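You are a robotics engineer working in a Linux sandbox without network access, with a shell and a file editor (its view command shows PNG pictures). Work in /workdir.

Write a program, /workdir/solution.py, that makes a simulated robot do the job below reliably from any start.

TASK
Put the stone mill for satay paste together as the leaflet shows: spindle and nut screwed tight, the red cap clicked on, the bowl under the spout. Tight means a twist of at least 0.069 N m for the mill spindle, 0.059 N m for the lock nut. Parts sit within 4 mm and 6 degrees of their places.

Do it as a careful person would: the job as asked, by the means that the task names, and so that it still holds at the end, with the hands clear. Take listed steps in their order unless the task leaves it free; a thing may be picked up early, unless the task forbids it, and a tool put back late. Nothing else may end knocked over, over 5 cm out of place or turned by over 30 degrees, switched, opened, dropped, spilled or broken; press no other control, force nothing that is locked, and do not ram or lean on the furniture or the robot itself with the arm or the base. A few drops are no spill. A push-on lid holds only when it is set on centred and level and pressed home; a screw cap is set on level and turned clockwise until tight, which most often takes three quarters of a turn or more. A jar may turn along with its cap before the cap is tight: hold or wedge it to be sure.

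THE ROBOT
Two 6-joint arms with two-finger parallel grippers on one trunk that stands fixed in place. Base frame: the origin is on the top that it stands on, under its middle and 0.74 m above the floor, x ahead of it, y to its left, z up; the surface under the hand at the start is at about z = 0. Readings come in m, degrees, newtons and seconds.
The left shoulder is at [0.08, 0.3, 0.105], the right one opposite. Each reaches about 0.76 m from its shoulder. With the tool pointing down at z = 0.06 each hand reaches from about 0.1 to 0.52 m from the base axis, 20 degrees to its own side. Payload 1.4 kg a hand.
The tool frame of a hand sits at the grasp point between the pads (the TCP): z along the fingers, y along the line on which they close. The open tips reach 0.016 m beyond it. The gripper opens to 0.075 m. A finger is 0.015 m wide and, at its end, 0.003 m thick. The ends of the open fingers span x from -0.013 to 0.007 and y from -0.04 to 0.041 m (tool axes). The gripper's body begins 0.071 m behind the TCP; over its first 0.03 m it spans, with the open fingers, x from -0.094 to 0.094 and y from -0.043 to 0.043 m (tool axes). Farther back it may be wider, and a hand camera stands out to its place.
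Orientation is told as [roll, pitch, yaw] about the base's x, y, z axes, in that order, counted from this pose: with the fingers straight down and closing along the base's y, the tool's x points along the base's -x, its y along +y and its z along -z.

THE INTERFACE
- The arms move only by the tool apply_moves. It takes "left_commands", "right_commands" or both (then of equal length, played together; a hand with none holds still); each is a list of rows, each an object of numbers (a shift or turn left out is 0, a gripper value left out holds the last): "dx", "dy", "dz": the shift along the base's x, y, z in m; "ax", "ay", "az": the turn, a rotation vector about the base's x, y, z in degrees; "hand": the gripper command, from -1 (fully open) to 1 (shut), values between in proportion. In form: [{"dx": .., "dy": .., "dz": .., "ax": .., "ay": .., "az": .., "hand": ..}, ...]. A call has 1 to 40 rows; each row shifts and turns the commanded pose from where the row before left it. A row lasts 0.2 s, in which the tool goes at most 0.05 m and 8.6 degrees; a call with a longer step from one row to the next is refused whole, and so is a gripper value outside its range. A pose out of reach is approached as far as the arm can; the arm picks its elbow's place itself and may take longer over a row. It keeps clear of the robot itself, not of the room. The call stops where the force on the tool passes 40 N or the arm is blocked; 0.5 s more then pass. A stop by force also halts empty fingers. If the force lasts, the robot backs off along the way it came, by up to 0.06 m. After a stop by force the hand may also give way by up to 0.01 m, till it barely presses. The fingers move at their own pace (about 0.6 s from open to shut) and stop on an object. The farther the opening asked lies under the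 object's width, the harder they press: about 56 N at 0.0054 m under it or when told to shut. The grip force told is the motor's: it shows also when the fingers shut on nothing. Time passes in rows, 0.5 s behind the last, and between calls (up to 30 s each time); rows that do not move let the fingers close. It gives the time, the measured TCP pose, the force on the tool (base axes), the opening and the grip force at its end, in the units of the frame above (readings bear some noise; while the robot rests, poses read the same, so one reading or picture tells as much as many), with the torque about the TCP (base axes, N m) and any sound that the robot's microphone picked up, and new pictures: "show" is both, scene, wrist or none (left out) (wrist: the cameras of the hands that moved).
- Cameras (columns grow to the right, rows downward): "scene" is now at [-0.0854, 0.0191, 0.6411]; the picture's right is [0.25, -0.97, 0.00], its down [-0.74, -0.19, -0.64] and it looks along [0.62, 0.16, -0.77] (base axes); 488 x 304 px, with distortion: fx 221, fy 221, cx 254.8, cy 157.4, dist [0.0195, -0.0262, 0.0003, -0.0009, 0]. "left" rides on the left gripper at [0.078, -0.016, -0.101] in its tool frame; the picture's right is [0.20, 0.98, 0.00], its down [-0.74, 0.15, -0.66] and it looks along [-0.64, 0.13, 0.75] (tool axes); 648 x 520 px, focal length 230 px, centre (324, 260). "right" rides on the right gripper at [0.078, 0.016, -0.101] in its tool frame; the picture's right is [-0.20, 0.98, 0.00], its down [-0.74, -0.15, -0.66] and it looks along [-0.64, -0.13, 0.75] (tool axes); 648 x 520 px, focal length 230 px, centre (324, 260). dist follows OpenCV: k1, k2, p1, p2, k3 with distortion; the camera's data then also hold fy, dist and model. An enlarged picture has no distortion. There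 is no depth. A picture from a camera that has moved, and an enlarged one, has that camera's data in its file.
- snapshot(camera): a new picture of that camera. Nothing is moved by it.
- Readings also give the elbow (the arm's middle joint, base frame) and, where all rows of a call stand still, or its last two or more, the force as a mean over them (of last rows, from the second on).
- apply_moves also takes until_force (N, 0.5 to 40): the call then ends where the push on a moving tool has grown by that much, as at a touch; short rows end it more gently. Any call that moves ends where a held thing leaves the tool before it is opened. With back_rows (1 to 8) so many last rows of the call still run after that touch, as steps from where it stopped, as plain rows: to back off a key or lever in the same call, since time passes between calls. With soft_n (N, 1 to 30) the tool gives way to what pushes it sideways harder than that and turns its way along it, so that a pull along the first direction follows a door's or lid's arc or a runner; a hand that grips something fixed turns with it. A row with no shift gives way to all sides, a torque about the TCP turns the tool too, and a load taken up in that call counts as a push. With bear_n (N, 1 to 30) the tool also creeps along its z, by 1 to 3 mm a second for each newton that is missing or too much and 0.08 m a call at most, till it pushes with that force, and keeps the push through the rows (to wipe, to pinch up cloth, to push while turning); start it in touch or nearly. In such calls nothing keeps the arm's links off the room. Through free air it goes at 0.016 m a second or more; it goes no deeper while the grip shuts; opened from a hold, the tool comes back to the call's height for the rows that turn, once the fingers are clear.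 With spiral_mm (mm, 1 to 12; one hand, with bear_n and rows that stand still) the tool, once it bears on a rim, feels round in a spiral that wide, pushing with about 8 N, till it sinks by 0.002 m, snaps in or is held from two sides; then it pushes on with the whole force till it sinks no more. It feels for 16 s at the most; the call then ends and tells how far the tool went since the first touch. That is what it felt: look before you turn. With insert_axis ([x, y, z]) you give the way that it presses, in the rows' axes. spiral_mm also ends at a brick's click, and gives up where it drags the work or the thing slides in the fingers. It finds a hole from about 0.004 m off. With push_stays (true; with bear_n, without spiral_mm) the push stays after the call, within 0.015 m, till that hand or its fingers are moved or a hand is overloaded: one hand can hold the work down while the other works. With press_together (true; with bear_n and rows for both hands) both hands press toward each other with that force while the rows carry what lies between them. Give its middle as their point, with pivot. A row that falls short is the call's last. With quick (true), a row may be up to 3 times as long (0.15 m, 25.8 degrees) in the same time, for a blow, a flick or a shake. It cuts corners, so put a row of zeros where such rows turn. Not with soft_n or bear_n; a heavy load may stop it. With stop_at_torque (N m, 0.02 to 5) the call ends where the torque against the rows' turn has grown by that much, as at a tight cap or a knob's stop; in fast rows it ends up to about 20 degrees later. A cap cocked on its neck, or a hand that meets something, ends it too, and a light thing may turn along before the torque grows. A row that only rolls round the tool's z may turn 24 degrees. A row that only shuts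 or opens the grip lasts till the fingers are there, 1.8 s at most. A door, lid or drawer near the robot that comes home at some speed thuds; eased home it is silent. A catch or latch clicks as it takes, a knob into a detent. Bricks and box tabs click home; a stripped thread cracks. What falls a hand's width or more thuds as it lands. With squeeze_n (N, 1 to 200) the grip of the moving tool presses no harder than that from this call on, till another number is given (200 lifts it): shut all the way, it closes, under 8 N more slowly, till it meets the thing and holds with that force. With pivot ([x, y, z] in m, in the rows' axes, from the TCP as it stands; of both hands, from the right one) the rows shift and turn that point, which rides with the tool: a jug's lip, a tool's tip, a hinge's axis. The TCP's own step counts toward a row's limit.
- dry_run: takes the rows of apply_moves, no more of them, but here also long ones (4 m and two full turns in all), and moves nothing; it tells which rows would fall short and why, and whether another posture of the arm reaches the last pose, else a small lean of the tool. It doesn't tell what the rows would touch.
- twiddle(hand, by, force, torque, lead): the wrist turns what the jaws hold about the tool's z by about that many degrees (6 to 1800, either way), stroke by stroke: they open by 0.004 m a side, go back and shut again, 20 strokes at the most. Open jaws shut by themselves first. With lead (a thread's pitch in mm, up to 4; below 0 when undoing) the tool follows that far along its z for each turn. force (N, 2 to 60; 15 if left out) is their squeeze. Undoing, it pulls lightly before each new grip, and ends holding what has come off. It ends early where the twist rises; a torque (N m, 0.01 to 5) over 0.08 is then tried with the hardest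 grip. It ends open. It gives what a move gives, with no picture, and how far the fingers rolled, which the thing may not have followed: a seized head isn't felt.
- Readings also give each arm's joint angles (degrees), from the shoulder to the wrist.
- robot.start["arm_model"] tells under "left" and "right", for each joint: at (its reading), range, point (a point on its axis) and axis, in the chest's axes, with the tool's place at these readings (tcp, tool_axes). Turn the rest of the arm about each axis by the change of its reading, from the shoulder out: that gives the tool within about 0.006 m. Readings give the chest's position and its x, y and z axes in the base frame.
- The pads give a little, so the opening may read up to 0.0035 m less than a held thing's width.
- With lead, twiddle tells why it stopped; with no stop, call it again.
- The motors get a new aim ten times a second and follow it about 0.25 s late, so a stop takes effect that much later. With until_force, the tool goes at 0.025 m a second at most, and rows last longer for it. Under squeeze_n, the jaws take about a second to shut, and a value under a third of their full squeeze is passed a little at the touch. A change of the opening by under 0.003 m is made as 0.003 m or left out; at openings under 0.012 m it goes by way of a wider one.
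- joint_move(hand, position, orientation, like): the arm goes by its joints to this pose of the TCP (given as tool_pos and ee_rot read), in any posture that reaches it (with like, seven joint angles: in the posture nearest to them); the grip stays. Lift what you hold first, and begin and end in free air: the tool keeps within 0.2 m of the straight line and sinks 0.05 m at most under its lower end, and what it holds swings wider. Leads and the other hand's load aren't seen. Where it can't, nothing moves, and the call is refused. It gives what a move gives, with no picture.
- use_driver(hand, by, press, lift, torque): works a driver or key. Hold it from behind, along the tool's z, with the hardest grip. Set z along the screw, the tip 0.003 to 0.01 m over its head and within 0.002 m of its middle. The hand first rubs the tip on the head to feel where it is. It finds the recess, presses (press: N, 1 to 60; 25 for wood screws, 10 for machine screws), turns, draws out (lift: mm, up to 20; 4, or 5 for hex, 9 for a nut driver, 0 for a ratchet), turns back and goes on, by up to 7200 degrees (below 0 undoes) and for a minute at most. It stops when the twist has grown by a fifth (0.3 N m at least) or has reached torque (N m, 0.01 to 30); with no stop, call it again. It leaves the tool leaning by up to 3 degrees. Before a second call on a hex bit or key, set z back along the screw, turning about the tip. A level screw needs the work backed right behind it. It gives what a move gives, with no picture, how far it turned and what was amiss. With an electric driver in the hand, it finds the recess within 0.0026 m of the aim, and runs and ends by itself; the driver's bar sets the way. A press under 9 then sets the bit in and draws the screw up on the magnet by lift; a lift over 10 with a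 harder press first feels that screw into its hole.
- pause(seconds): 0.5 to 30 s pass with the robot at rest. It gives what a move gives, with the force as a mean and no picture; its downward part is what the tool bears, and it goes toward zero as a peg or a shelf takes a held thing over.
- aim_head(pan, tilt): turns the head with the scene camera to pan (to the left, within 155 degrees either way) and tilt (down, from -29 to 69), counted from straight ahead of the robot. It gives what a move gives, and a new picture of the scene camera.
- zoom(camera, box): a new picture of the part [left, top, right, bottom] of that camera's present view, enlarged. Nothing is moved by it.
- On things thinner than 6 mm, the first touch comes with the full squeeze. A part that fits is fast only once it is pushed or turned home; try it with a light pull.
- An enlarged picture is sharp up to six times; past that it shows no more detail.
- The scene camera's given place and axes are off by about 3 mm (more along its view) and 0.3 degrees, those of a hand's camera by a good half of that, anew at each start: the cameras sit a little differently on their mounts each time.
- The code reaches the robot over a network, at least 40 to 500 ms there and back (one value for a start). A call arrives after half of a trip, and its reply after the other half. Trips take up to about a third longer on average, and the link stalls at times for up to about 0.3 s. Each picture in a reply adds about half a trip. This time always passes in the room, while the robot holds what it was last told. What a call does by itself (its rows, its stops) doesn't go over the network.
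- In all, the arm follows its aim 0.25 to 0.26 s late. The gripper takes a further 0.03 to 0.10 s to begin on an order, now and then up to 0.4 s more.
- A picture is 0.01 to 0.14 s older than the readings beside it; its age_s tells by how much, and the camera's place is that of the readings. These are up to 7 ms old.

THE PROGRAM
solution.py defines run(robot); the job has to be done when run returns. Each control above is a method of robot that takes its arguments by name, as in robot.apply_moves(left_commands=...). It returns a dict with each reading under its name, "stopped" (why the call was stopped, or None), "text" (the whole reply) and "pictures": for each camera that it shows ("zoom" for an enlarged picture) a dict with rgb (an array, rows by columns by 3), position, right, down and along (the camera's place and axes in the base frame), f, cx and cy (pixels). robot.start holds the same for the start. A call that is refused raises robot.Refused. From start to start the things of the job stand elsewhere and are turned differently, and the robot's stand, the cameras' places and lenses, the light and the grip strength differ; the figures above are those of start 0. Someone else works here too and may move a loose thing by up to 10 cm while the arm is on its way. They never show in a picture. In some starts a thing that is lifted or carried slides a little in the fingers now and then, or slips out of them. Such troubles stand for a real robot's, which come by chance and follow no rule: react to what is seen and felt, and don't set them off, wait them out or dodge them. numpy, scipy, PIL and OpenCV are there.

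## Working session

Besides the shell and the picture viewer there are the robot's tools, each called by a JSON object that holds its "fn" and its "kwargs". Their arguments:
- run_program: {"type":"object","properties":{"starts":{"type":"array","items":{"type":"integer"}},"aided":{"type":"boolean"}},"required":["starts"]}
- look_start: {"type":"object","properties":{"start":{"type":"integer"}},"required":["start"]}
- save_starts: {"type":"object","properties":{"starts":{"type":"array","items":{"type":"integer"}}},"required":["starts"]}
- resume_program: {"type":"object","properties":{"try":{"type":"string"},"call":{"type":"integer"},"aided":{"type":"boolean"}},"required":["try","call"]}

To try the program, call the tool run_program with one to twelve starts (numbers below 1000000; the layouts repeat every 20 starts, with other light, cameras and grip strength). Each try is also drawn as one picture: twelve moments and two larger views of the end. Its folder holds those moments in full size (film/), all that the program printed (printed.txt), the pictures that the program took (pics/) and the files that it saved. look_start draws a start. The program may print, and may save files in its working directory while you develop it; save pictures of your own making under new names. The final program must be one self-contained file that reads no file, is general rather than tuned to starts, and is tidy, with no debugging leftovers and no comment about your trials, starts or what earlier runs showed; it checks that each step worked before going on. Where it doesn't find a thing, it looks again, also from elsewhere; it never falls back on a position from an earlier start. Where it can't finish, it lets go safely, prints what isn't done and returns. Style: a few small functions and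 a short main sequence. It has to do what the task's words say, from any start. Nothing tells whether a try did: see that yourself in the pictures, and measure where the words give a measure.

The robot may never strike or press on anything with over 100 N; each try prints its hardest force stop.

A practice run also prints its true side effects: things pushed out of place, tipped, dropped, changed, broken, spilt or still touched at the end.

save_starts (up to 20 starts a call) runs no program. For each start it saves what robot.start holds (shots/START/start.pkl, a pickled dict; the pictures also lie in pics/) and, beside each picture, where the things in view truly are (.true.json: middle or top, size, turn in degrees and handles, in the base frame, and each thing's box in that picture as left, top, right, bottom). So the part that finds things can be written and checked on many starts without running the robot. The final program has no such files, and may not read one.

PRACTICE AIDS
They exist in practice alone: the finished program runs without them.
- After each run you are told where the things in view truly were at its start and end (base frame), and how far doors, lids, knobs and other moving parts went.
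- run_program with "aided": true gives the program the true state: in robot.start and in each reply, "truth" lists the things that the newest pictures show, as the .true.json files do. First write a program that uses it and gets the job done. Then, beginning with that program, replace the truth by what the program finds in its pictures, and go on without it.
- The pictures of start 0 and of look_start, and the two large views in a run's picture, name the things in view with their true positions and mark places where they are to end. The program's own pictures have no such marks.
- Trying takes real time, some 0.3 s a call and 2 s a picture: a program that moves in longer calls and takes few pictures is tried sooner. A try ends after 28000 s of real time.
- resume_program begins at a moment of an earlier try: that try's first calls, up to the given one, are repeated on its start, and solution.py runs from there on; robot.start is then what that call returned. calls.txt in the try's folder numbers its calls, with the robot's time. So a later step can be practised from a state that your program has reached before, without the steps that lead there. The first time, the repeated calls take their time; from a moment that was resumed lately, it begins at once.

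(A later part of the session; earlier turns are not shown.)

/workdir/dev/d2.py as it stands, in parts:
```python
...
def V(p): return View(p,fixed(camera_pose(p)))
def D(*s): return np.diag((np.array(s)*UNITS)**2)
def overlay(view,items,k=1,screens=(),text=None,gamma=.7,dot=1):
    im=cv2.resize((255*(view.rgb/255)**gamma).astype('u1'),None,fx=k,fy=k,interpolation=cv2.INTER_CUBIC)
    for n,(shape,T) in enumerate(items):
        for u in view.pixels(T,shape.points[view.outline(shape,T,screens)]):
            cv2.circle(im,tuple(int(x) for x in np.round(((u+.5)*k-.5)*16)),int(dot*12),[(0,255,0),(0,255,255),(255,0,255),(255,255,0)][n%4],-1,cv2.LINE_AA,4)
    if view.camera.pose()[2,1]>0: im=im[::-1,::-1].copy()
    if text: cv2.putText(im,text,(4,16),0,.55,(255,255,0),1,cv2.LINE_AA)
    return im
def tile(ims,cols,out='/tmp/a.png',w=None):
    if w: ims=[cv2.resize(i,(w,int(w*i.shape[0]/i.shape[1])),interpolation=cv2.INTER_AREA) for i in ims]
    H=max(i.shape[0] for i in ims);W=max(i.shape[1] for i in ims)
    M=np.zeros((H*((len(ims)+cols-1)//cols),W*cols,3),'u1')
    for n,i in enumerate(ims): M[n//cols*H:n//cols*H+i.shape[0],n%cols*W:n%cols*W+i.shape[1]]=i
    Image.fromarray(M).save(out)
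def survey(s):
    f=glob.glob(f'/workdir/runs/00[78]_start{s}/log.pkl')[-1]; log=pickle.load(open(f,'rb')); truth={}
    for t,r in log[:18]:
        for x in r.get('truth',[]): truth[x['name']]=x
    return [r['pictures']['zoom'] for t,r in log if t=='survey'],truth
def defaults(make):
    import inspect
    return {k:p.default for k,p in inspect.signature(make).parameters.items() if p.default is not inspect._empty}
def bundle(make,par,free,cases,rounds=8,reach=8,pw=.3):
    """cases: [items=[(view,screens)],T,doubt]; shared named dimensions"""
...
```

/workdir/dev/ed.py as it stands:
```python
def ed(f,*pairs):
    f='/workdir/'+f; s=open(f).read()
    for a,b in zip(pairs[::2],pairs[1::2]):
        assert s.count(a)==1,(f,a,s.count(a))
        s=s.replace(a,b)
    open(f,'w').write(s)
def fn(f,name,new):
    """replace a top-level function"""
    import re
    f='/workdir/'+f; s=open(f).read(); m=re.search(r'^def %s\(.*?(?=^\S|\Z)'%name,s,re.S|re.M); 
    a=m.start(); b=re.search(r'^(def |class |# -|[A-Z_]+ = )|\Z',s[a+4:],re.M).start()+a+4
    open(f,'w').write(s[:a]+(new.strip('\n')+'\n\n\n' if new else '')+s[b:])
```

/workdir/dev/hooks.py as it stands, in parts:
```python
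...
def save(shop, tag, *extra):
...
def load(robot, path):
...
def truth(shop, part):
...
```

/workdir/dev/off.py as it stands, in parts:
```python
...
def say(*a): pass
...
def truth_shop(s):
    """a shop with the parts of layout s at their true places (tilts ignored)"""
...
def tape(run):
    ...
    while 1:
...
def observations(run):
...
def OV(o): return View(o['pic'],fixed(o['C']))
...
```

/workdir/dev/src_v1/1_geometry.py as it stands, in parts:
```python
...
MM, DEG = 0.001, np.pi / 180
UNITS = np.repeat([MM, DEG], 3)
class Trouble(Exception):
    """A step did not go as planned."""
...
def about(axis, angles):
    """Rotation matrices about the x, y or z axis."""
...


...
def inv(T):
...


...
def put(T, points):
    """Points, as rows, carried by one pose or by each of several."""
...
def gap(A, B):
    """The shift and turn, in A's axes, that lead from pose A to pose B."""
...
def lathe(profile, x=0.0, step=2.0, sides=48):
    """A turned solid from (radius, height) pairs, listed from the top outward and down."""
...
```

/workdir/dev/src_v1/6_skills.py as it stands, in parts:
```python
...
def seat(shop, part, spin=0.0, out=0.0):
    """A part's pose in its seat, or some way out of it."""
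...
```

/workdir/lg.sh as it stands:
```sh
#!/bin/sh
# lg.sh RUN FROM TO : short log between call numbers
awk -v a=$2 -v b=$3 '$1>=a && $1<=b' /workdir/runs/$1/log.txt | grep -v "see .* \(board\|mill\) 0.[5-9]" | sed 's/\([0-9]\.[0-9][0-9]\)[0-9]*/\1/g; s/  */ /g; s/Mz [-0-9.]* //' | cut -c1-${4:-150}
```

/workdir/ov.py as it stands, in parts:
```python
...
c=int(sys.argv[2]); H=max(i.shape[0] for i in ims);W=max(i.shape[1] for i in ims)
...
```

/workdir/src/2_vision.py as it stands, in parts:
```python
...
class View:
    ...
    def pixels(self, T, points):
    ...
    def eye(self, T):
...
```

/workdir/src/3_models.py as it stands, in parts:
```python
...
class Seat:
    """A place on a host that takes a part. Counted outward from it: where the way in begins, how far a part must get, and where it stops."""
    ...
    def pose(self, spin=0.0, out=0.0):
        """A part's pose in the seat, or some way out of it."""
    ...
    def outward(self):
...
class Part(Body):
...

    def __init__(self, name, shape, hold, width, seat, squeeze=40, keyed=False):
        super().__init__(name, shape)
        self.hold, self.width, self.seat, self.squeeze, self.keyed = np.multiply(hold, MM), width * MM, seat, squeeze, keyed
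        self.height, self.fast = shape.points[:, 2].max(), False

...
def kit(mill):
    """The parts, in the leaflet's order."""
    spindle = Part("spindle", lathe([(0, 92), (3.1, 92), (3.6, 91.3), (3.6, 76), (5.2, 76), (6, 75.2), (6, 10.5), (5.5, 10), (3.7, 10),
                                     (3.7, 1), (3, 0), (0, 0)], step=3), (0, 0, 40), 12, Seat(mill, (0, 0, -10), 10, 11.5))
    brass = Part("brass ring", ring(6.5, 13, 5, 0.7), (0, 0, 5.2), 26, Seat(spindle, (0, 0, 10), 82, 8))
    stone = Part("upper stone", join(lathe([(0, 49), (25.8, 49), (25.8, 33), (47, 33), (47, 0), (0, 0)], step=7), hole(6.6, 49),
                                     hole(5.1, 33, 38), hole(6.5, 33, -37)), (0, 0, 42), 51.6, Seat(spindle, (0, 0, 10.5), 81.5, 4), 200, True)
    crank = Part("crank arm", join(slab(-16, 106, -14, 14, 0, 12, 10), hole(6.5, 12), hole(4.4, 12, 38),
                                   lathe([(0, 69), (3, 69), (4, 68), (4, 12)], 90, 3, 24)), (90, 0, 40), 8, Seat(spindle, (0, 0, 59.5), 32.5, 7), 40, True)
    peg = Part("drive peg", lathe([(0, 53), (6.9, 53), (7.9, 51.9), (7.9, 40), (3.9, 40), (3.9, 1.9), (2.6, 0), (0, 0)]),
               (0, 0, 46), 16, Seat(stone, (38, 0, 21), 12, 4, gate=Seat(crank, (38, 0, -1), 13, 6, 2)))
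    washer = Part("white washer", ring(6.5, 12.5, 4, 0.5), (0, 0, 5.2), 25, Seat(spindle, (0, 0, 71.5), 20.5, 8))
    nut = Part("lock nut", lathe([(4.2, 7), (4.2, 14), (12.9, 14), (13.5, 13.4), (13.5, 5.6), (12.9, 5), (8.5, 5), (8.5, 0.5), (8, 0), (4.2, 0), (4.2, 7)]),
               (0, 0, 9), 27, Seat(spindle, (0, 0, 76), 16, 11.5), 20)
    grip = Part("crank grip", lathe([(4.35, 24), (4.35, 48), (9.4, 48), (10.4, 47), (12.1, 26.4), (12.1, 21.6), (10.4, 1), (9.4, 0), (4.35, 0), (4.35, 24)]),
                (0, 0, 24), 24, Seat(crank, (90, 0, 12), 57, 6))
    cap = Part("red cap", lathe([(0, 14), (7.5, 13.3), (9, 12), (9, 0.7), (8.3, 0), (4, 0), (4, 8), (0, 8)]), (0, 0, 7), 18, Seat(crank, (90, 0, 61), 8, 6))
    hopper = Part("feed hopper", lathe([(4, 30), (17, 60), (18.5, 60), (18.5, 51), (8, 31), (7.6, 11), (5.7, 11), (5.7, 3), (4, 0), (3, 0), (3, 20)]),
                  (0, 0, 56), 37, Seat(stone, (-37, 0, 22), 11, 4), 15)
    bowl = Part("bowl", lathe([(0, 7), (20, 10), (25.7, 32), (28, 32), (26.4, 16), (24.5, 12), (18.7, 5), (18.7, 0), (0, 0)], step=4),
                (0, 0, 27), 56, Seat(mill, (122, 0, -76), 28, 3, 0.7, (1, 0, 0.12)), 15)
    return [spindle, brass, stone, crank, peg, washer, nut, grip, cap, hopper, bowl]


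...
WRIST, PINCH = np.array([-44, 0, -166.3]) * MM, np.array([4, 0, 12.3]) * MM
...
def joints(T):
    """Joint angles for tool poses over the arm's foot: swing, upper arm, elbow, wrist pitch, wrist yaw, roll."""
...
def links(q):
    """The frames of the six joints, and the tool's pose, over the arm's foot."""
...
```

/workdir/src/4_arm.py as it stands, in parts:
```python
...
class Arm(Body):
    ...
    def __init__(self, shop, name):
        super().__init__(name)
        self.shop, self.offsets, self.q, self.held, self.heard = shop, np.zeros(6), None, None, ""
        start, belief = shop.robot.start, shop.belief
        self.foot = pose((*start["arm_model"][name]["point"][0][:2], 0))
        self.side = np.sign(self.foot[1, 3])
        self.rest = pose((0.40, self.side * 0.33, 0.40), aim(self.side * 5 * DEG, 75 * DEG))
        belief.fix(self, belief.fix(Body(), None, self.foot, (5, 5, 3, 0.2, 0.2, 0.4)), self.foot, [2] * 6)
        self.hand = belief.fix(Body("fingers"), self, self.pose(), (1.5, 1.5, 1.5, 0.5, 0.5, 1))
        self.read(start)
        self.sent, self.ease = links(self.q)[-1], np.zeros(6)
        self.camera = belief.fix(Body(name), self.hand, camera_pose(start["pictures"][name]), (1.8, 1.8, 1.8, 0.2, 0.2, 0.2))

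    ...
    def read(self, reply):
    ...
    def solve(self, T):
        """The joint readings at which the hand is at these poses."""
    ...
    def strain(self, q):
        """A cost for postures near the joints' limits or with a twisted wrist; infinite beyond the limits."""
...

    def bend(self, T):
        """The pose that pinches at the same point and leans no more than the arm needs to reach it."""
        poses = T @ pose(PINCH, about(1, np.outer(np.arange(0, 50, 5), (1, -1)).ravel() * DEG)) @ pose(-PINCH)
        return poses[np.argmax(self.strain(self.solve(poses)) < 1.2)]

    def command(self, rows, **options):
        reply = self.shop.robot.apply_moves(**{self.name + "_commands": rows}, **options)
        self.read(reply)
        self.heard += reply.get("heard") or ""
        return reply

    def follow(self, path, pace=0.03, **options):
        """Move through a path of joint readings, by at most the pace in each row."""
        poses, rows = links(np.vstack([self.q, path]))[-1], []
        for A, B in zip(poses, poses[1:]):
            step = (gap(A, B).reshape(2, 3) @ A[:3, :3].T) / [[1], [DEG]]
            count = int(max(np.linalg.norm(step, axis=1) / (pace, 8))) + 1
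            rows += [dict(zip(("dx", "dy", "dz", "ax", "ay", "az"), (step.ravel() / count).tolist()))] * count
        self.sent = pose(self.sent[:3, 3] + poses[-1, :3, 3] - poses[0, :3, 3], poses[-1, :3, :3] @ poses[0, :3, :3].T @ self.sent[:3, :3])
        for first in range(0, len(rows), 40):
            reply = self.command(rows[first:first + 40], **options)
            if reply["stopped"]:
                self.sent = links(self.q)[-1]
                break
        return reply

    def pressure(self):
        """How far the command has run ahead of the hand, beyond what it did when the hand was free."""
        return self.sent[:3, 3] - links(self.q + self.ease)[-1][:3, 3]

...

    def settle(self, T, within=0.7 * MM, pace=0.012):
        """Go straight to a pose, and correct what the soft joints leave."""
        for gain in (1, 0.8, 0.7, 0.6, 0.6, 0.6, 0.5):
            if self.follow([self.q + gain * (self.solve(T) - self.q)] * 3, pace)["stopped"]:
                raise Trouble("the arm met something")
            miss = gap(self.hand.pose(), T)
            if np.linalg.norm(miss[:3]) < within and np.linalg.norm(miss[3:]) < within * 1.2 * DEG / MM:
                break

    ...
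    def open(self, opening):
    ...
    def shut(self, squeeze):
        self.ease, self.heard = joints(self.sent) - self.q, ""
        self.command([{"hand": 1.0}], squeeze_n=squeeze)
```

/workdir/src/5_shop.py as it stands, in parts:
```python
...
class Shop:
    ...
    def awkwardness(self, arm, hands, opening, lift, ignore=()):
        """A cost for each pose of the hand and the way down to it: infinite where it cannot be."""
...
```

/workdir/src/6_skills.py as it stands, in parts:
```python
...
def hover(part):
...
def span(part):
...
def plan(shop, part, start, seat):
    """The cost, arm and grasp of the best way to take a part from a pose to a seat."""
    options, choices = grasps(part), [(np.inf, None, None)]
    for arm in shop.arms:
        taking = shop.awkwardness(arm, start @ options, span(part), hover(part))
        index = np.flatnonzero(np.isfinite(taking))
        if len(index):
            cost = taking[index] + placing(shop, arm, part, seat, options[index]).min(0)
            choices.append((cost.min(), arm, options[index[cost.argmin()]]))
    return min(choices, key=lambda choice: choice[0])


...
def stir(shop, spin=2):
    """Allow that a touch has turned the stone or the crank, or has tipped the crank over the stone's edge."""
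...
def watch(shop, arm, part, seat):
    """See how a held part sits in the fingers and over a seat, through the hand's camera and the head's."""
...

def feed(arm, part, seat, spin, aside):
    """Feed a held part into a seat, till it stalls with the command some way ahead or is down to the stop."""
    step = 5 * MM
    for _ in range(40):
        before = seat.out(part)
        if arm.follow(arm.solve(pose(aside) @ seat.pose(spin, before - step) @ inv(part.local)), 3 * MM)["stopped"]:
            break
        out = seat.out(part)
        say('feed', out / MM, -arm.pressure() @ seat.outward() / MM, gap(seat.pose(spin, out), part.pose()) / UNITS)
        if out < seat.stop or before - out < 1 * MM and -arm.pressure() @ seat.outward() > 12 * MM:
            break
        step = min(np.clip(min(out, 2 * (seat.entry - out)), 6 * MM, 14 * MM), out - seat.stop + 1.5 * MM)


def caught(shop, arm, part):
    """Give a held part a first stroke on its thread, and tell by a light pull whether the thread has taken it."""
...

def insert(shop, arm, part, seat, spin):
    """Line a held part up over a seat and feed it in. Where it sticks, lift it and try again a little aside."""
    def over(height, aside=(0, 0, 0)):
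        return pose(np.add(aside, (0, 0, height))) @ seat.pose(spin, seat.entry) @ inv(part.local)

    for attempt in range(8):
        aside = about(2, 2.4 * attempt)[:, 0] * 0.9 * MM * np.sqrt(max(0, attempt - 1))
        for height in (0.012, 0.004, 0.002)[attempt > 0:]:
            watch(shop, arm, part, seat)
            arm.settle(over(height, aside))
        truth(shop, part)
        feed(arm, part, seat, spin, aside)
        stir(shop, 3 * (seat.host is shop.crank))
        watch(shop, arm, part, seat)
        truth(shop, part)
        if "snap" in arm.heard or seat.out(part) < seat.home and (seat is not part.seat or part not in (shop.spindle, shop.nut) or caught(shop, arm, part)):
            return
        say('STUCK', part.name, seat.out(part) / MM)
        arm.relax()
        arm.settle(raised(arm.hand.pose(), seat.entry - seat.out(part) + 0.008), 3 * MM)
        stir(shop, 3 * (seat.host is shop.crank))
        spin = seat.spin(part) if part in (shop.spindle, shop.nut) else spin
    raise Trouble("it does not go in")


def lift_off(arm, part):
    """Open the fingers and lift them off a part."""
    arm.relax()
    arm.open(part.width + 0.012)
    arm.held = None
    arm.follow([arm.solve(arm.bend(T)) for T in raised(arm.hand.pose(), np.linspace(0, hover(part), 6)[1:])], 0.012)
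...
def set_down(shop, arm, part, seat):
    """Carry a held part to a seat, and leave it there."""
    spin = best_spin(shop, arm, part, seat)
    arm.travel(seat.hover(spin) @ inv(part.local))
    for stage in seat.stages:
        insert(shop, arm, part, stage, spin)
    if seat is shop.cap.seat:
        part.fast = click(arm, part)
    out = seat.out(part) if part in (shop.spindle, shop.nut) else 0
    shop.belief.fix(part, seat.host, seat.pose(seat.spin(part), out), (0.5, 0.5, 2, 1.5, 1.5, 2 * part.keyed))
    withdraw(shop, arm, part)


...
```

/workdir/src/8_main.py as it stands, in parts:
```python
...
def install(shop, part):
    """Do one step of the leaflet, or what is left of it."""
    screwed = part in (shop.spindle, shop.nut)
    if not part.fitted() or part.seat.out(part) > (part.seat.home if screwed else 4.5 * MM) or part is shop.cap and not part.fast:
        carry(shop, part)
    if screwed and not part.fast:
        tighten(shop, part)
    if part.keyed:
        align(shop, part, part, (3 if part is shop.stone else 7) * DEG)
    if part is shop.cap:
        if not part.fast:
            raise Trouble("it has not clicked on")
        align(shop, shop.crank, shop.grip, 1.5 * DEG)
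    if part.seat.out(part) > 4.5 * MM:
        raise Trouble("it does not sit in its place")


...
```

View /workdir/start0/pics/000_scene.png

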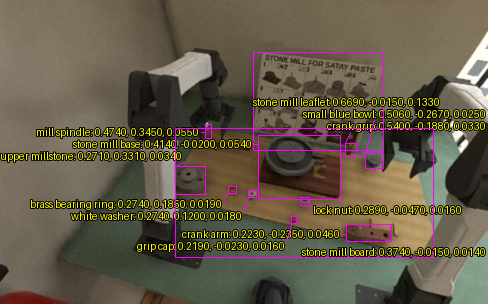

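```bash
cd /workdir; ./lg.sh 020_start14 979 997 110 | grep " mv "; python3 ov.py 020_start14 2 981 982 988 996
```

```text
979 1845s mv r 1 [0. 0. 0.] p [ 409.3 -333. 389.6] F [0.7, 0.5, 1.4] o 58.8 0.0 
980 1852s mv r 26 [ -14.6 450.14 -269.9 ] p [396.2 116.3 122.3] F [-7.0, -6.7, -2.9] o 58.8 0.1 
983 1855s mv r 5 [ -3.54 1.52 -28.44] p [392. 118.2 89.3] F [1.6, 1.5, 0.6] o 58.8 0.0 
984 1857s mv r 3 [ 0.53 -0.3 3.65] p [392.5 118.4 90.2] F [1.6, 0.7, -0.7] o 58.8 0.1 
985 1858s mv r 3 [ 0.11 -0.41 2.56] p [392.1 117.7 91.9] F [0.8, -0.3, -0.1] o 58.8 0.1 
986 1860s mv r 3 [0.34 0.07 1.18] p [392.9 118.3 95.8] F [1.3, 1.7, 1.0] o 58.8 0.0 
987 1861s mv r 3 [-0.14 -0.29 -1.17] p [392.2 117.8 95.4] F [-0.7, -0.2, -0.3] o 58.8 0.1 
989 1864s mv r 4 [ 0.32 0.05 -21.53] p [392.2 117.3 79. ] F [-1.6, -1.2, -0.8] o 58.8 0.1 
990 1866s mv r 3 [ 0.26 0.44 -4.11] p [393. 118.8 76.6] F [0.3, -0.4, 0.2] o 58.8 0.2 
991 1867s mv r 3 [-0.34 -0.67 -1.91] p [392.2 117.4 72. ] F [-1.3, -0.9, -1.3] o 58.8 0.1 
992 1869s mv r 3 [0.19 0.27 1.12] p [392.2 117.5 72.2] F [-2.3, -2.2, -0.5] o 58.8 0.0 
993 1870s mv r 3 [0.19 0.21 1. ] p [393.1 118.6 70.9] F [0.3, 1.8, 0.1] o 58.8 0.2 
994 1872s mv r 3 [-0.35 -0.45 1.78] p [392.9 118.4 70.9] F [0.0, 0.5, -0.2] o 58.8 0.1 
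995 1873s mv r 3 [-0.19 -0.27 1.48] p [392.9 117.9 71.5] F [1.5, 1.0, -0.6] o 58.8 0.0 
997 1875s mv r 1 [-2.3 -5.23 4.26] p [391.1 113.2 77.2] F [-3.3, -2.5, -1.7] o 58.8 0.1 
```

View /tmp/a.png

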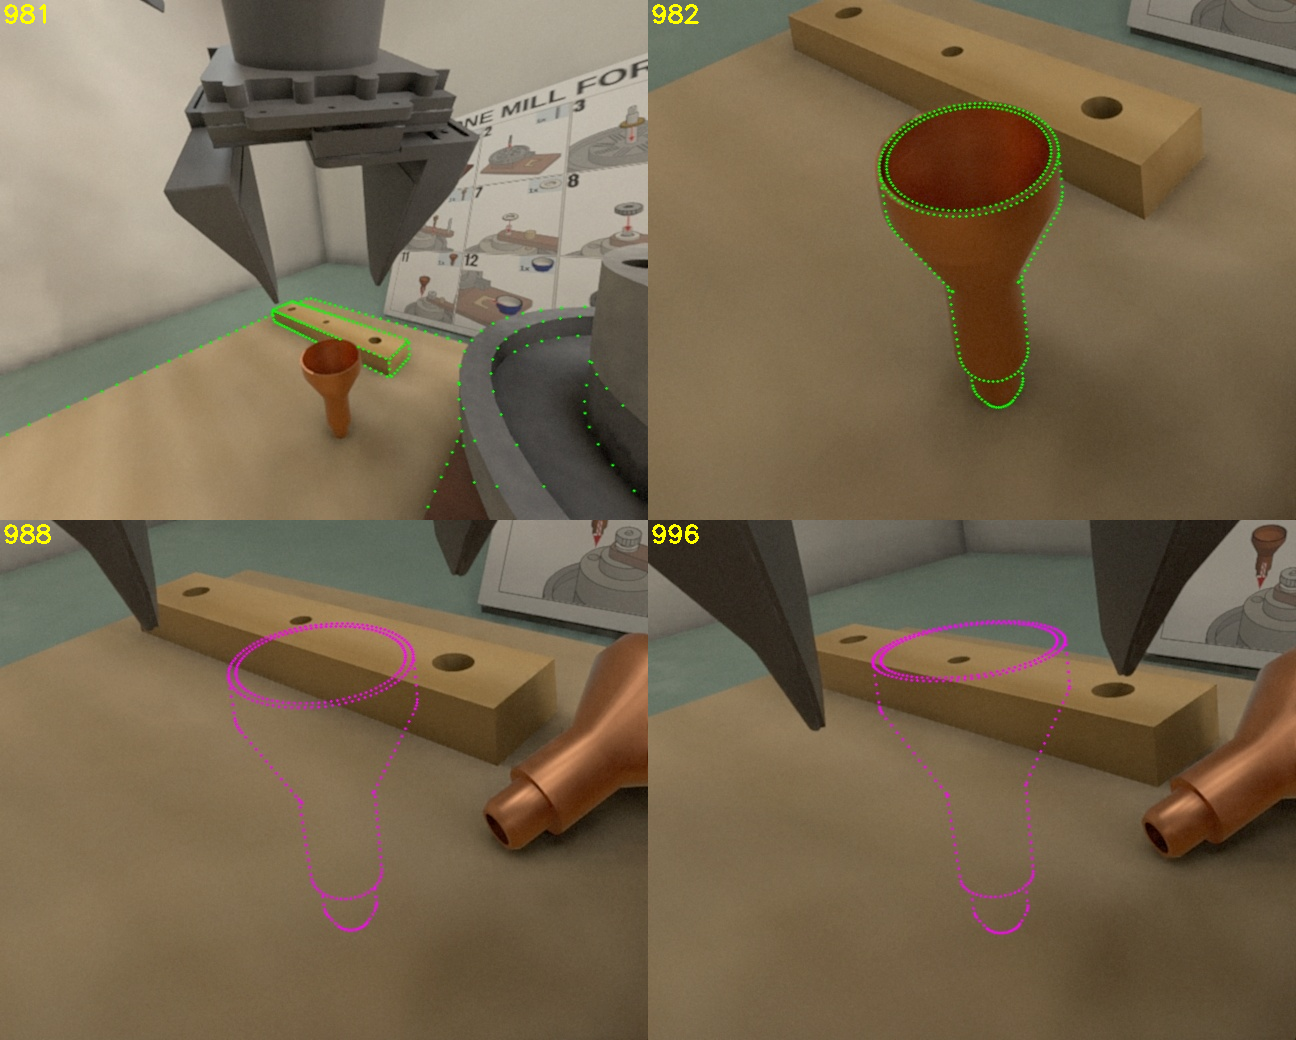

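```bash
cd /workdir; cat dev/f2.py; cat ov.py; cat > dev/g1.py <<'E'
from off import *
O=[o for s in (1,3,7,11,12,19,10,9) for o in observations('020_start%d'%s) if o['name'] in ('feed hopper','red cap','bowl') and o['cam']!='scene' and o['score']>.4 and o['pic']['f']>500]
pickle.dump(O,open('/tmp/O.pkl','wb'))
P={p.name:p for p in kit(None)}
ims=[]
for name in ('feed hopper','red cap','bowl'):
    L=[o for o in O if o['name']==name]; print(name,len(L))
    for o in L[1::len(L)//4][:4]:
        v=OV(o); im=overlay(v,[(P[name].shape,o['T'])],1,o['screens'],dot=.6)
        px=v.pixels(o['T'],P[name].shape.points); c=(px.min(0)+px.max(0))/2; r=np.ptp(px,axis=0).max()*.65
        if v.camera.pose()[2,1]>0: c=v.size-c
        ims.append(cv2.warpAffine(im,np.array([[160/r,0,160-c[0]*160/r],[0,160/r,160-c[1]*160/r]]),(320,320)))
tile(ims,4)
E
python3 dev/g1.py
```

```text
from off import *
O=observations('017_start12')
def crop(v,T,shape,scr,k=3,m=25):
    im=overlay(v,[(shape,T)],k=k,screens=scr,dot=1.5); px=v.pixels(T,shape.points)*k
    if v.camera.pose()[2,1]>0: px=np.array(im.shape[1::-1])-px
    a=(px.min(0)-m*k).clip(0).astype(int); b=(px.max(0)+m*k).astype(int); im= im[a[1]:b[1],a[0]:b[0]]
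    return cv2.resize(im,(int(im.shape[1]*380/max(im.shape[:2])),int(im.shape[0]*380/max(im.shape[:2]))),interpolation=cv2.INTER_AREA)
def peg(c=1.2,h=40.5,hc=.4,r=4,tc=1.2,tr=3,R=8): return lathe([(0,53),(R-c,53),(R,53-c),(R,h+hc),(R-hc,h),(r,h),(r,tc),(tr,0),(0,0)])
def nut(i=4.2,R=13.2,c=.5,b=4.5,r=9,bc=.3): return lathe([(i,7),(i,14),(R-c,14),(R,14-c),(R,b+c),(R-c,b),(r,b),(r,bc),(r-bc,0),(i,0),(i,7)])
def grip(i=4.45,r=10,c=1,R=12,m=3): return lathe([(i,24),(i,48),(r-c,48),(r,48-c),(R,24+m),(R,24-m),(r,c),(r-c,0),(i,0),(i,24)])
ims=[]
for name,mk,ns in (('drive peg',peg,(52,54,57,66,76,84)),('lock nut',nut,(167,169,171,181,191,201)),('crank grip',grip,(545,548,551,560,566,583))):
    sel=[o for o in O if o['name']==name and o['n'] in ns]
    cases=[[[(OV(o),o['screens'])],o['T'],D(1,1,1,1,1,.01)] for o in sel]
    par=bundle(mk,defaults(mk),list(defaults(mk)),cases,reach=12,pw=1)
    for c in cases[1:5]: ims.append(crop(c[0][0][0],c[1],mk(**par),c[0][0][1]))
tile(ims,4)
import sys,cv2,glob,numpy as np
run=glob.glob('/workdir/runs/'+sys.argv[1])[0]; have=sorted(int(f[-8:-4]) for f in glob.glob(run+'/ov_*.jpg')); ims=[]
for n in sys.argv[3:]:
    n=min(have,key=lambda h:abs(h-int(n)-.1)); i=cv2.imread('%s/ov_%04d.jpg'%(run,n))
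    if i.shape[1]<600: i=cv2.resize(i,None,fx=648/i.shape[1],fy=648/i.shape[1])
    cv2.putText(i,str(n),(3,22),0,.8,(0,255,255),2); ims.append(i)
c=int(sys.argv[2]); H=max(i.shape[0] for i in ims);W=max(i.shape[1] for i in ims)
M=np.zeros((H*((len(ims)+c-1)//c),W*c,3),'u1')
for n,i in enumerate(ims): M[n//c*H:n//c*H+i.shape[0],n%c*W:n%c*W+i.shape[1]]=i
cv2.imwrite('/tmp/a.png',M)
feed hopper 24
red cap 30
bowl 27
```

View /tmp/a.png

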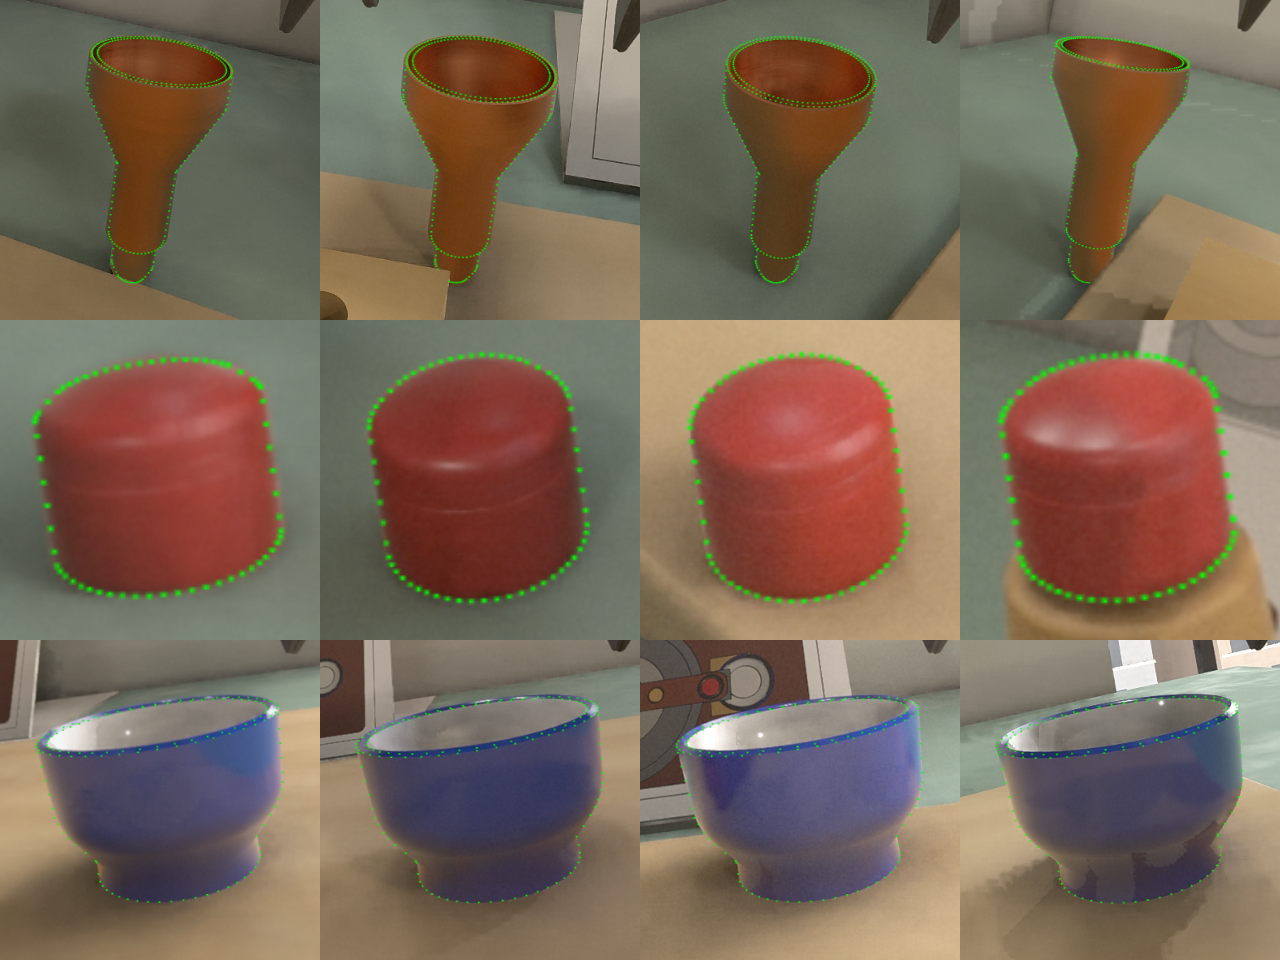

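```bash
cd /workdir; cat > dev/g2.py <<'E'
from off import *
O=pickle.load(open('/tmp/O.pkl','rb'))
def hopper(i=17,R=18.5,a=51,n=8,b=31,m=7.6,s=11,t=5.7,c=3,tr=4.5,c2=.5,Rl=18.5): return lathe([(4,30),(i,60),(R,60),(Rl,a),(n,b),(m,s),(t,s),(t,c),(tr,0),(3.5,0),(3.5,20)])
def cap(a=7.5,b=13.3,c=12,R=9,d=.7): return lathe([(0,14),(a,b),(R,c),(R,d),(R-d,0),(4,0),(4,8),(0,8)])
def bowl(i=25.7,R=28,a=26.4,az=16,b=24.5,bz=12,f=18.7,fz=5,g=18.7,c=.5): return lathe([(0,7),(20,10),(i,32),(R-c,32),(R,32-c),(a,az),(b,bz),(f,fz),(g,0),(0,0)],step=4)
for name,mk in (('feed hopper',hopper),('red cap',cap),('bowl',bowl)):
    sel=[o for o in O if o['name']==name][:24]
    cases=[[[(OV(o),o['screens'])],o['T'],D(1,1,1,1,1,.01)] for o in sel]
    par=bundle(mk,defaults(mk),list(defaults(mk)),cases,reach=8,pw=1)
# the bowl's seat
O=[o for o in observations('020_start12') if o['name']=='bowl' and o['cam']!='scene']
ims=[]
for o in O[-6:-2]:
    ims.append(overlay(OV(o),[],1))
tile(ims,2)
E
python3 dev/g2.py
```

```text
i=17.81(0.03), R=17.82(0.03), a=52.04(0.10), n=8.28(0.04), b=31.83(0.11), m=8.34(0.03), s=11.98(0.06), t=5.66(0.04), c=1.82(0.18), tr=4.74(0.07), c2=0.50(1.00), Rl=18.85(0.04)
scores [0.93 0.92 0.92 0.92 0.93 0.78 0.93 0.94 0.94 0.78 0.88 0.91 0.89 0.91 0.94 0.86 0.86 0.88 0.91 0.89 0.87 0.96 0.96 0.85]
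a=6.05(0.12), b=13.44(0.08), c=11.50(0.05), R=8.97(0.02), d=0.39(0.07)
scores [0.81 0.84 0.78 0.67 0.84 0.87 0.66 0.72 0.86 0.76 0.73 0.74 0.75 0.73 0.61 0.82 0.83 0.76 0.67 0.81 0.84 0.67 0.75 0.83]
i=25.54(0.03), R=28.02(0.04), a=25.83(0.07), az=15.49(0.28), b=24.28(0.18), bz=11.87(0.26), f=18.55(0.08), fz=5.05(0.13), g=18.63(0.04), c=0.10(0.06)
scores [0.73 0.72 0.63 0.79 0.78 0.68 0.8  0.78 0.75 0.78 0.79 0.77 0.72 0.71 0.65 0.7  0.74 0.66 0.77 0.73 0.73 0.75 0.72 0.7 ]
```

View /tmp/a.png

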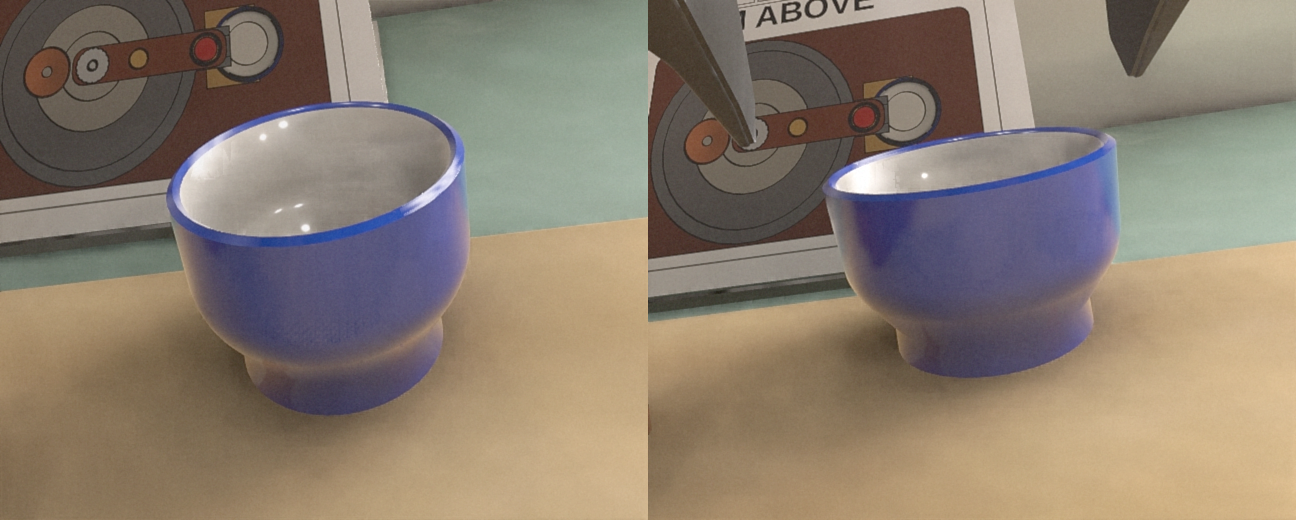

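```bash
cd /workdir; cat > dev/g3.py <<'E'
from off import *
O=[o for o in observations('020_start12') if o['name']=='bowl' and o['cam']!='scene']
o=O[-6]; im=overlay(OV(o),[],1)
c=cv2.resize(im[0:170,0:320],None,fx=4,fy=4,interpolation=cv2.INTER_CUBIC)
for x in range(0,1280,40): cv2.line(c,(x,0),(x,8 if x%200 else 20),(255,255,0),1)
O=[o for o in observations('020_start1') if o['name']=='bowl' and o['cam']!='scene']
s,L=tape('020_start1')
pics=[list(r['pictures'].values())[0] for n,kw,r in L if n=='zoom' and kw['camera']=='right']
b=np.hstack([overlay(V(p),[],1) for p in (pics[-3],pics[-1])])[:,:1280]
Image.fromarray(np.vstack([c,b])).save('/tmp/a.png')
E
python3 dev/g3.py
```

```text
Traceback (most recent call last):
  File "/workdir/dev/g3.py", line 3, in <module>
    o=O[-6]; im=overlay(OV(o),[],1)
      ~^^^^
IndexError: list index out of range
```

View /tmp/a.png

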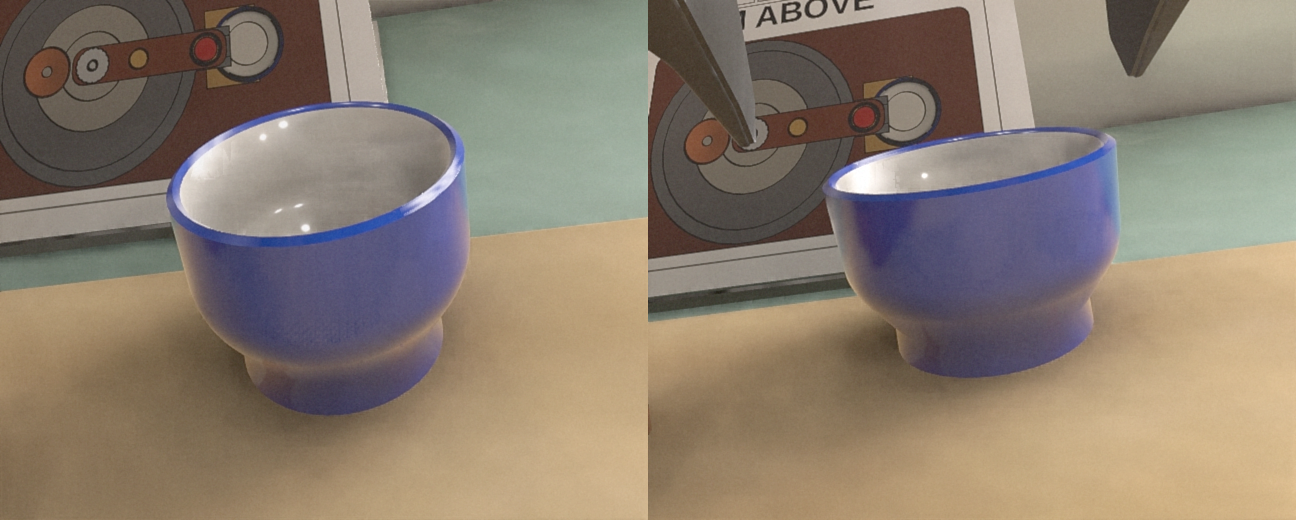

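```bash
cd /workdir; sed -i 's/o=O\[-6\]/o=O[0]/' dev/g3.py; python3 dev/g3.py; grep -c "see right.*bowl" runs/020_start12/log.txt; ls -la runs/020_start12/*.pkl | head -20; du -sh runs; df -h /workdir | tail -1
```

```text
8
-rw-r--r-- 1 agent agent  28792652 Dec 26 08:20 runs/020_start12/obs.pkl
-rw-r--r-- 1 agent agent   4933051 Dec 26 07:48 runs/020_start12/state_p0.pkl
-rw-r--r-- 1 agent agent   4933054 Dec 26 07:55 runs/020_start12/state_p1.pkl
-rw-r--r-- 1 agent agent   4933096 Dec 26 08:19 runs/020_start12/state_p10.pkl
-rw-r--r-- 1 agent agent   4933059 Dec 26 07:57 runs/020_start12/state_p2.pkl
-rw-r--r-- 1 agent agent   4933063 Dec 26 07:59 runs/020_start12/state_p3.pkl
-rw-r--r-- 1 agent agent   4933067 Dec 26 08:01 runs/020_start12/state_p4.pkl
-rw-r--r-- 1 agent agent   4933072 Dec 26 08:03 runs/020_start12/state_p5.pkl
-rw-r--r-- 1 agent agent   4933076 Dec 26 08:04 runs/020_start12/state_p6.pkl
-rw-r--r-- 1 agent agent   4933079 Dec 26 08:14 runs/020_start12/state_p7.pkl
-rw-r--r-- 1 agent agent   4933084 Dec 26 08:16 runs/020_start12/state_p8.pkl
-rw-r--r-- 1 agent agent   4933092 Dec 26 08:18 runs/020_start12/state_p9.pkl
-rw-r--r-- 1 agent agent 241257973 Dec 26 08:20 runs/020_start12/tape.pkl
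7.5G	runs
/dev/vda        252G  9.0G   73G  12% /
```

View /tmp/a.png

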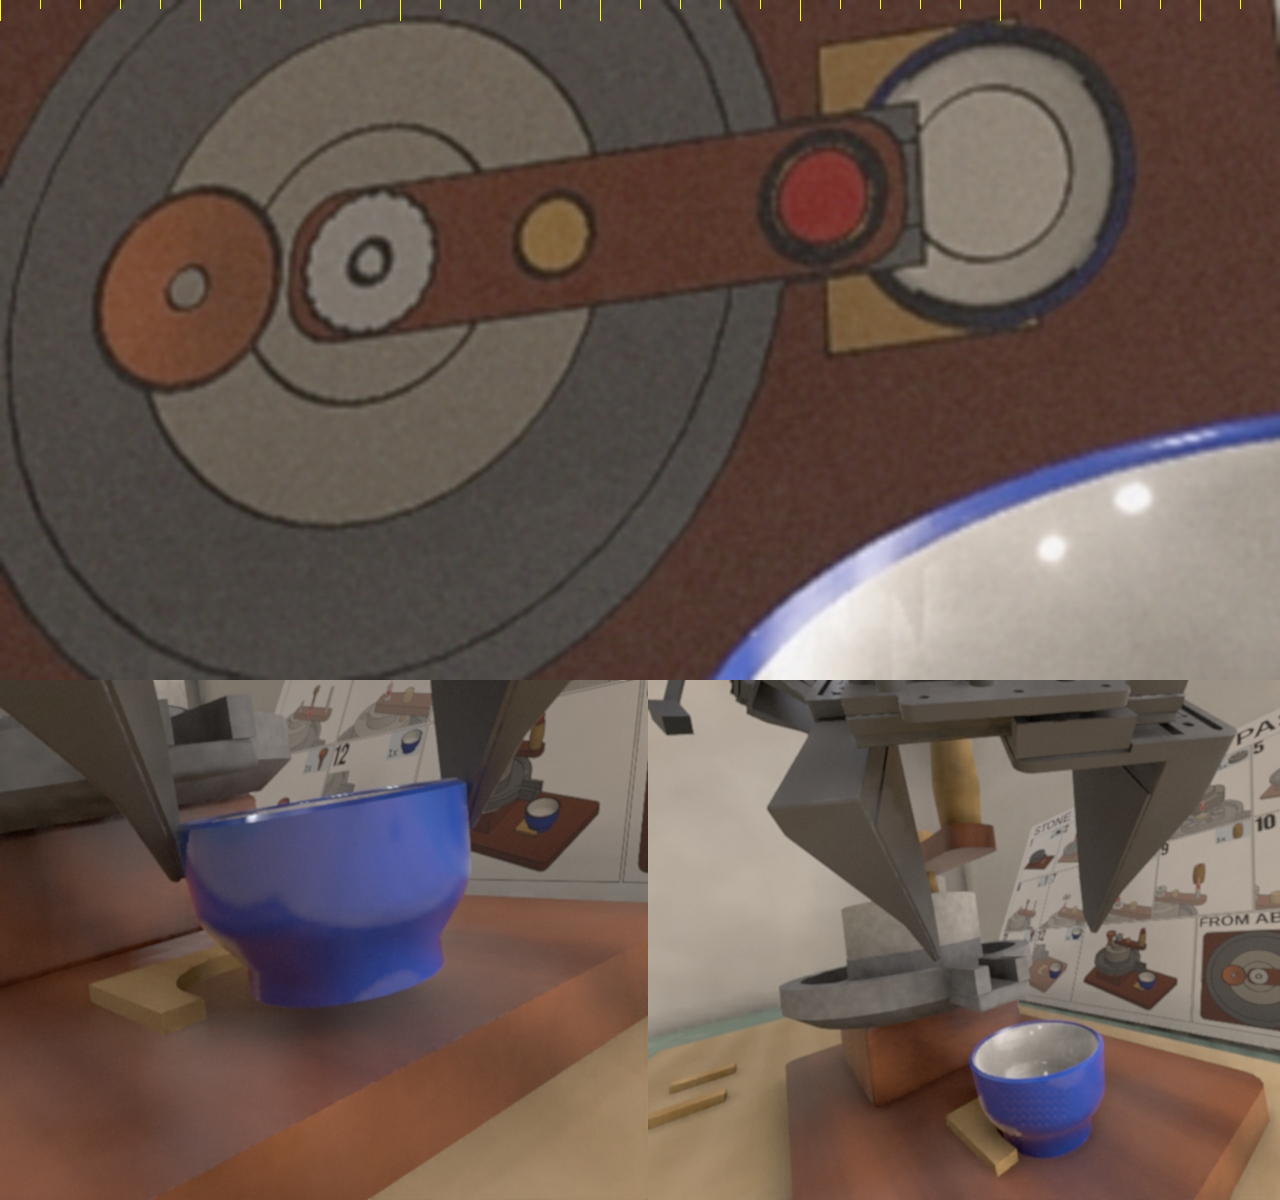

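```bash
cd /workdir; python3 - <<'E'
import sys; sys.path.insert(0,'dev')
from ed import *
ed('src/3_models.py',
'lathe([(0, 14), (7.5, 13.3), (9, 12), (9, 0.7), (8.3, 0), (4, 0), (4, 8), (0, 8)])','lathe([(0, 14), (6, 13.4), (9, 11.5), (9, 0.4), (8.6, 0), (4, 0), (4, 8), (0, 8)])',
'''lathe([(4, 30), (17, 60), (18.5, 60), (18.5, 51), (8, 31), (7.6, 11), (5.7, 11), (5.7, 3), (4, 0), (3, 0), (3, 20)]),
                  (0, 0, 56), 37, Seat(stone, (-37, 0, 22), 11, 4), 15)''',
'''lathe([(4, 30), (17.8, 60), (18.8, 52), (8.3, 31.8), (8.3, 12), (5.7, 12), (5.7, 1.8), (4.7, 0), (3.5, 0), (3.5, 20)]),
                  (0, 0, 54), 37, Seat(stone, (-37, 0, 21), 12, 4), 15)''',
'(25.7, 32), (28, 32), (26.4, 16), (24.5, 12), (18.7, 5), (18.7, 0)','(25.5, 32), (28, 32), (25.8, 15.5), (24.3, 11.9), (18.6, 5), (18.6, 0)',
'Seat(mill, (122, 0, -76), 28, 3, 0.7, (1, 0, 0.12))','Seat(mill, (122, 0, -76), 24, 2, 0.5, (1, 0, 0.12))')
s=open('src/4_arm.py').read()
a=s.index('    def bend('); b=s.index('    def command(')
s=s[:a]+'''    def bend(self, T):
        """The pose that pinches at the same point, leant and turned no more than the arm needs to reach it."""
        lean, turn = np.mgrid[-45:46:5, -30:31:5].reshape(2, -1) * DEG
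        poses = pose(put(T, PINCH), about(2, turn) @ T[:3, :3] @ about(1, lean)) @ pose(-PINCH)
        return poses[np.argmin(self.strain(self.solve(poses)).clip(1.2, 99) + 0.3 * np.hypot(lean, 2 * turn))]

'''+s[b:]
a=s.index('    def pressure('); b=s.index('    def settle(')
s=s[:a]+'''    def tare(self):
        """Take the hand to be free of pressure as it stands."""
        self.sent = links(self.q)[-1]

    def pressure(self):
        """How far the command has run ahead of the hand."""
        return (self.sent - links(self.q)[-1])[:3, 3]

    def relax(self):
        self.follow(2 * self.q - joints(self.sent))

'''+s[b:]
open('src/4_arm.py','w').write(s)
ed('src/4_arm.py',
'''        self.sent, self.ease = links(self.q)[-1], np.zeros(6)
''','''        self.tare()
''',
'''                self.sent = links(self.q)[-1]
                break''','''                self.tare()
                break''',
'''        self.ease, self.heard = joints(self.sent) - self.q, ""
''','''        self.tare()
        self.heard = ""
''')
ed('src/6_skills.py',
'''        taking = shop.awkwardness(arm, start @ options, span(part), hover(part))
''','''        sag = (part is shop.stone) * 20 * max(0, np.linalg.norm((start - arm.foot)[:3, 3]) - 0.45)
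        taking = shop.awkwardness(arm, start @ options, span(part), hover(part)) + sag
''')
fn('src/6_skills.py','feed','''
def feed(arm, part, seat, spin, aside):
    """Feed a held part into a seat, till it stalls with the command some way ahead or is down to the stop."""
    out = seat.out(part)
    for _ in range(40):
        step = 3 * MM if out > seat.entry - 1.5 * MM else np.clip(min(0.6 * out, 2 * (seat.entry - out)), 5 * MM, 14 * MM)
        goal = seat.pose(spin, max(out - step, seat.stop - 1.5 * MM))
        if arm.follow(arm.solve(pose(aside) @ goal @ inv(part.local)), 3 * MM)["stopped"]:
            break
        before, out = out, seat.out(part)
        say('feed', out / MM, -arm.pressure() @ seat.outward() / MM, gap(pose(aside) @ seat.pose(spin, out), part.pose()) / UNITS)
        if out < seat.stop or before - out < 1 * MM and -arm.pressure() @ seat.outward() > 12 * MM:
            break
''')
fn('src/6_skills.py','insert','''
def insert(shop, arm, part, seat, spin):
    """Line a held part up over a seat and feed it in. Where it sticks, draw it back and try again a little aside."""
    def over(height):
        return pose(aside + (0, 0, height)) @ seat.pose(spin, seat.entry) @ inv(part.local)

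    for attempt in range(8):
        aside = about(2, 2.4 * attempt)[:, 0] * 0.8 * MM * np.sqrt(max(0, attempt - 1))
        watch(shop, arm, part, seat)
        arm.settle(over(0.012), 1 * MM)
        for height in (0.007, 0.002):
            watch(shop, arm, part, seat)
            for rest in (0.0025, 0):
                arm.follow(arm.solve(over(height + rest)))
                say('down', gap(over(height + rest), arm.hand.pose()) / UNITS)
        truth(shop, part)
        arm.tare()
        feed(arm, part, seat, spin, aside)
        stir(shop, 3 * (seat.host is shop.crank))
        watch(shop, arm, part, seat)
        truth(shop, part)
        if "snap" in arm.heard or seat.out(part) < seat.home and (seat is not part.seat or not part.screwed or caught(shop, arm, part)):
            return
        say('STUCK', part.name, seat.out(part) / MM)
        arm.relax()
        arm.settle(pose(seat.outward() * (seat.entry - seat.out(part) + 0.008)) @ arm.hand.pose(), 3 * MM)
        stir(shop, 3 * (seat.host is shop.crank))
        spin = seat.spin(part) if part.screwed else spin
    raise Trouble("it does not go in")
''')
ed('src/6_skills.py','if part in (shop.spindle, shop.nut) else 0','if part.screwed else 0')
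ed('src/8_main.py','''    screwed = part in (shop.spindle, shop.nut)
''','','(part.seat.home if screwed else','(part.seat.home if part.screwed else','if screwed and not','if part.screwed and not')
ed('src/3_models.py','squeeze=40, keyed=False):','squeeze=40, keyed=False, screwed=False):',
'''self.seat, self.squeeze, self.keyed = np.multiply(hold, MM), width * MM, seat, squeeze, keyed
        self.height, self.fast = shape.points[:, 2].max(), False''','''self.seat, self.squeeze = np.multiply(hold, MM), width * MM, seat, squeeze
        self.height, self.keyed, self.screwed, self.fast = shape.points[:, 2].max(), keyed, screwed, False''',
'Seat(mill, (0, 0, -10), 10, 11.5))','Seat(mill, (0, 0, -10), 10, 11.5), screwed=True)',
'Seat(spindle, (0, 0, 76), 16, 11.5), 20)','Seat(spindle, (0, 0, 76), 16, 11.5), 20, screwed=True)')
E
grep -n "ease" src/*.py; ./build.sh dev/t6.py
cat > dev/h1.py <<'E'
from off import *
rows=[]
for s in range(20):
    shop,t=truth_shop(s); pics=survey(s)[0]; views=[V(p) for p in pics]; col=[]
    for p in shop.parts:
        im=np.zeros((64,64,3),'u1')
        if p in shop.belief.cells:
            c=put(p.pose(),(.045*(p.name=='crank arm'),0,p.height/2))
            v=max(views,key=lambda v:min(*v.pixels(np.eye(4),c),*(v.size-v.pixels(np.eye(4),c))))
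            u=v.pixels(np.eye(4),c); r=max(p.height,p.width,.13*(p.name=='crank arm'),.1*(p.name=='upper stone'))*.62*v.f/np.linalg.norm(c-v.camera.pose()[:3,3])+6
            im=cv2.warpAffine(v.rgb,np.array([[32/r,0,32-u[0]*32/r],[0,32/r,32-u[1]*32/r]]),(64,64),flags=cv2.INTER_AREA)
        col.append((255*(im/255)**.8).astype('u1'))
    rows.append(np.vstack(col))
Image.fromarray(np.hstack(rows)).save('/tmp/a.png'); print(pics[0]['rgb'].shape,[round(p['f']) for p in pics])
E
python3 dev/h1.py
```

```text
src/1_geometry.py:131:    """Indices of the edge points that show from the eye: outlines and sharp creases."""
src/6_skills.py:68:    """The longest clockwise run of poses round a part's axis, from a pose of the hand on it, that the arm makes with ease."""
1209 solution.py
(308, 488, 3) [962, 982, 979, 956, 962, 982, 979, 955, 982, 979]
```

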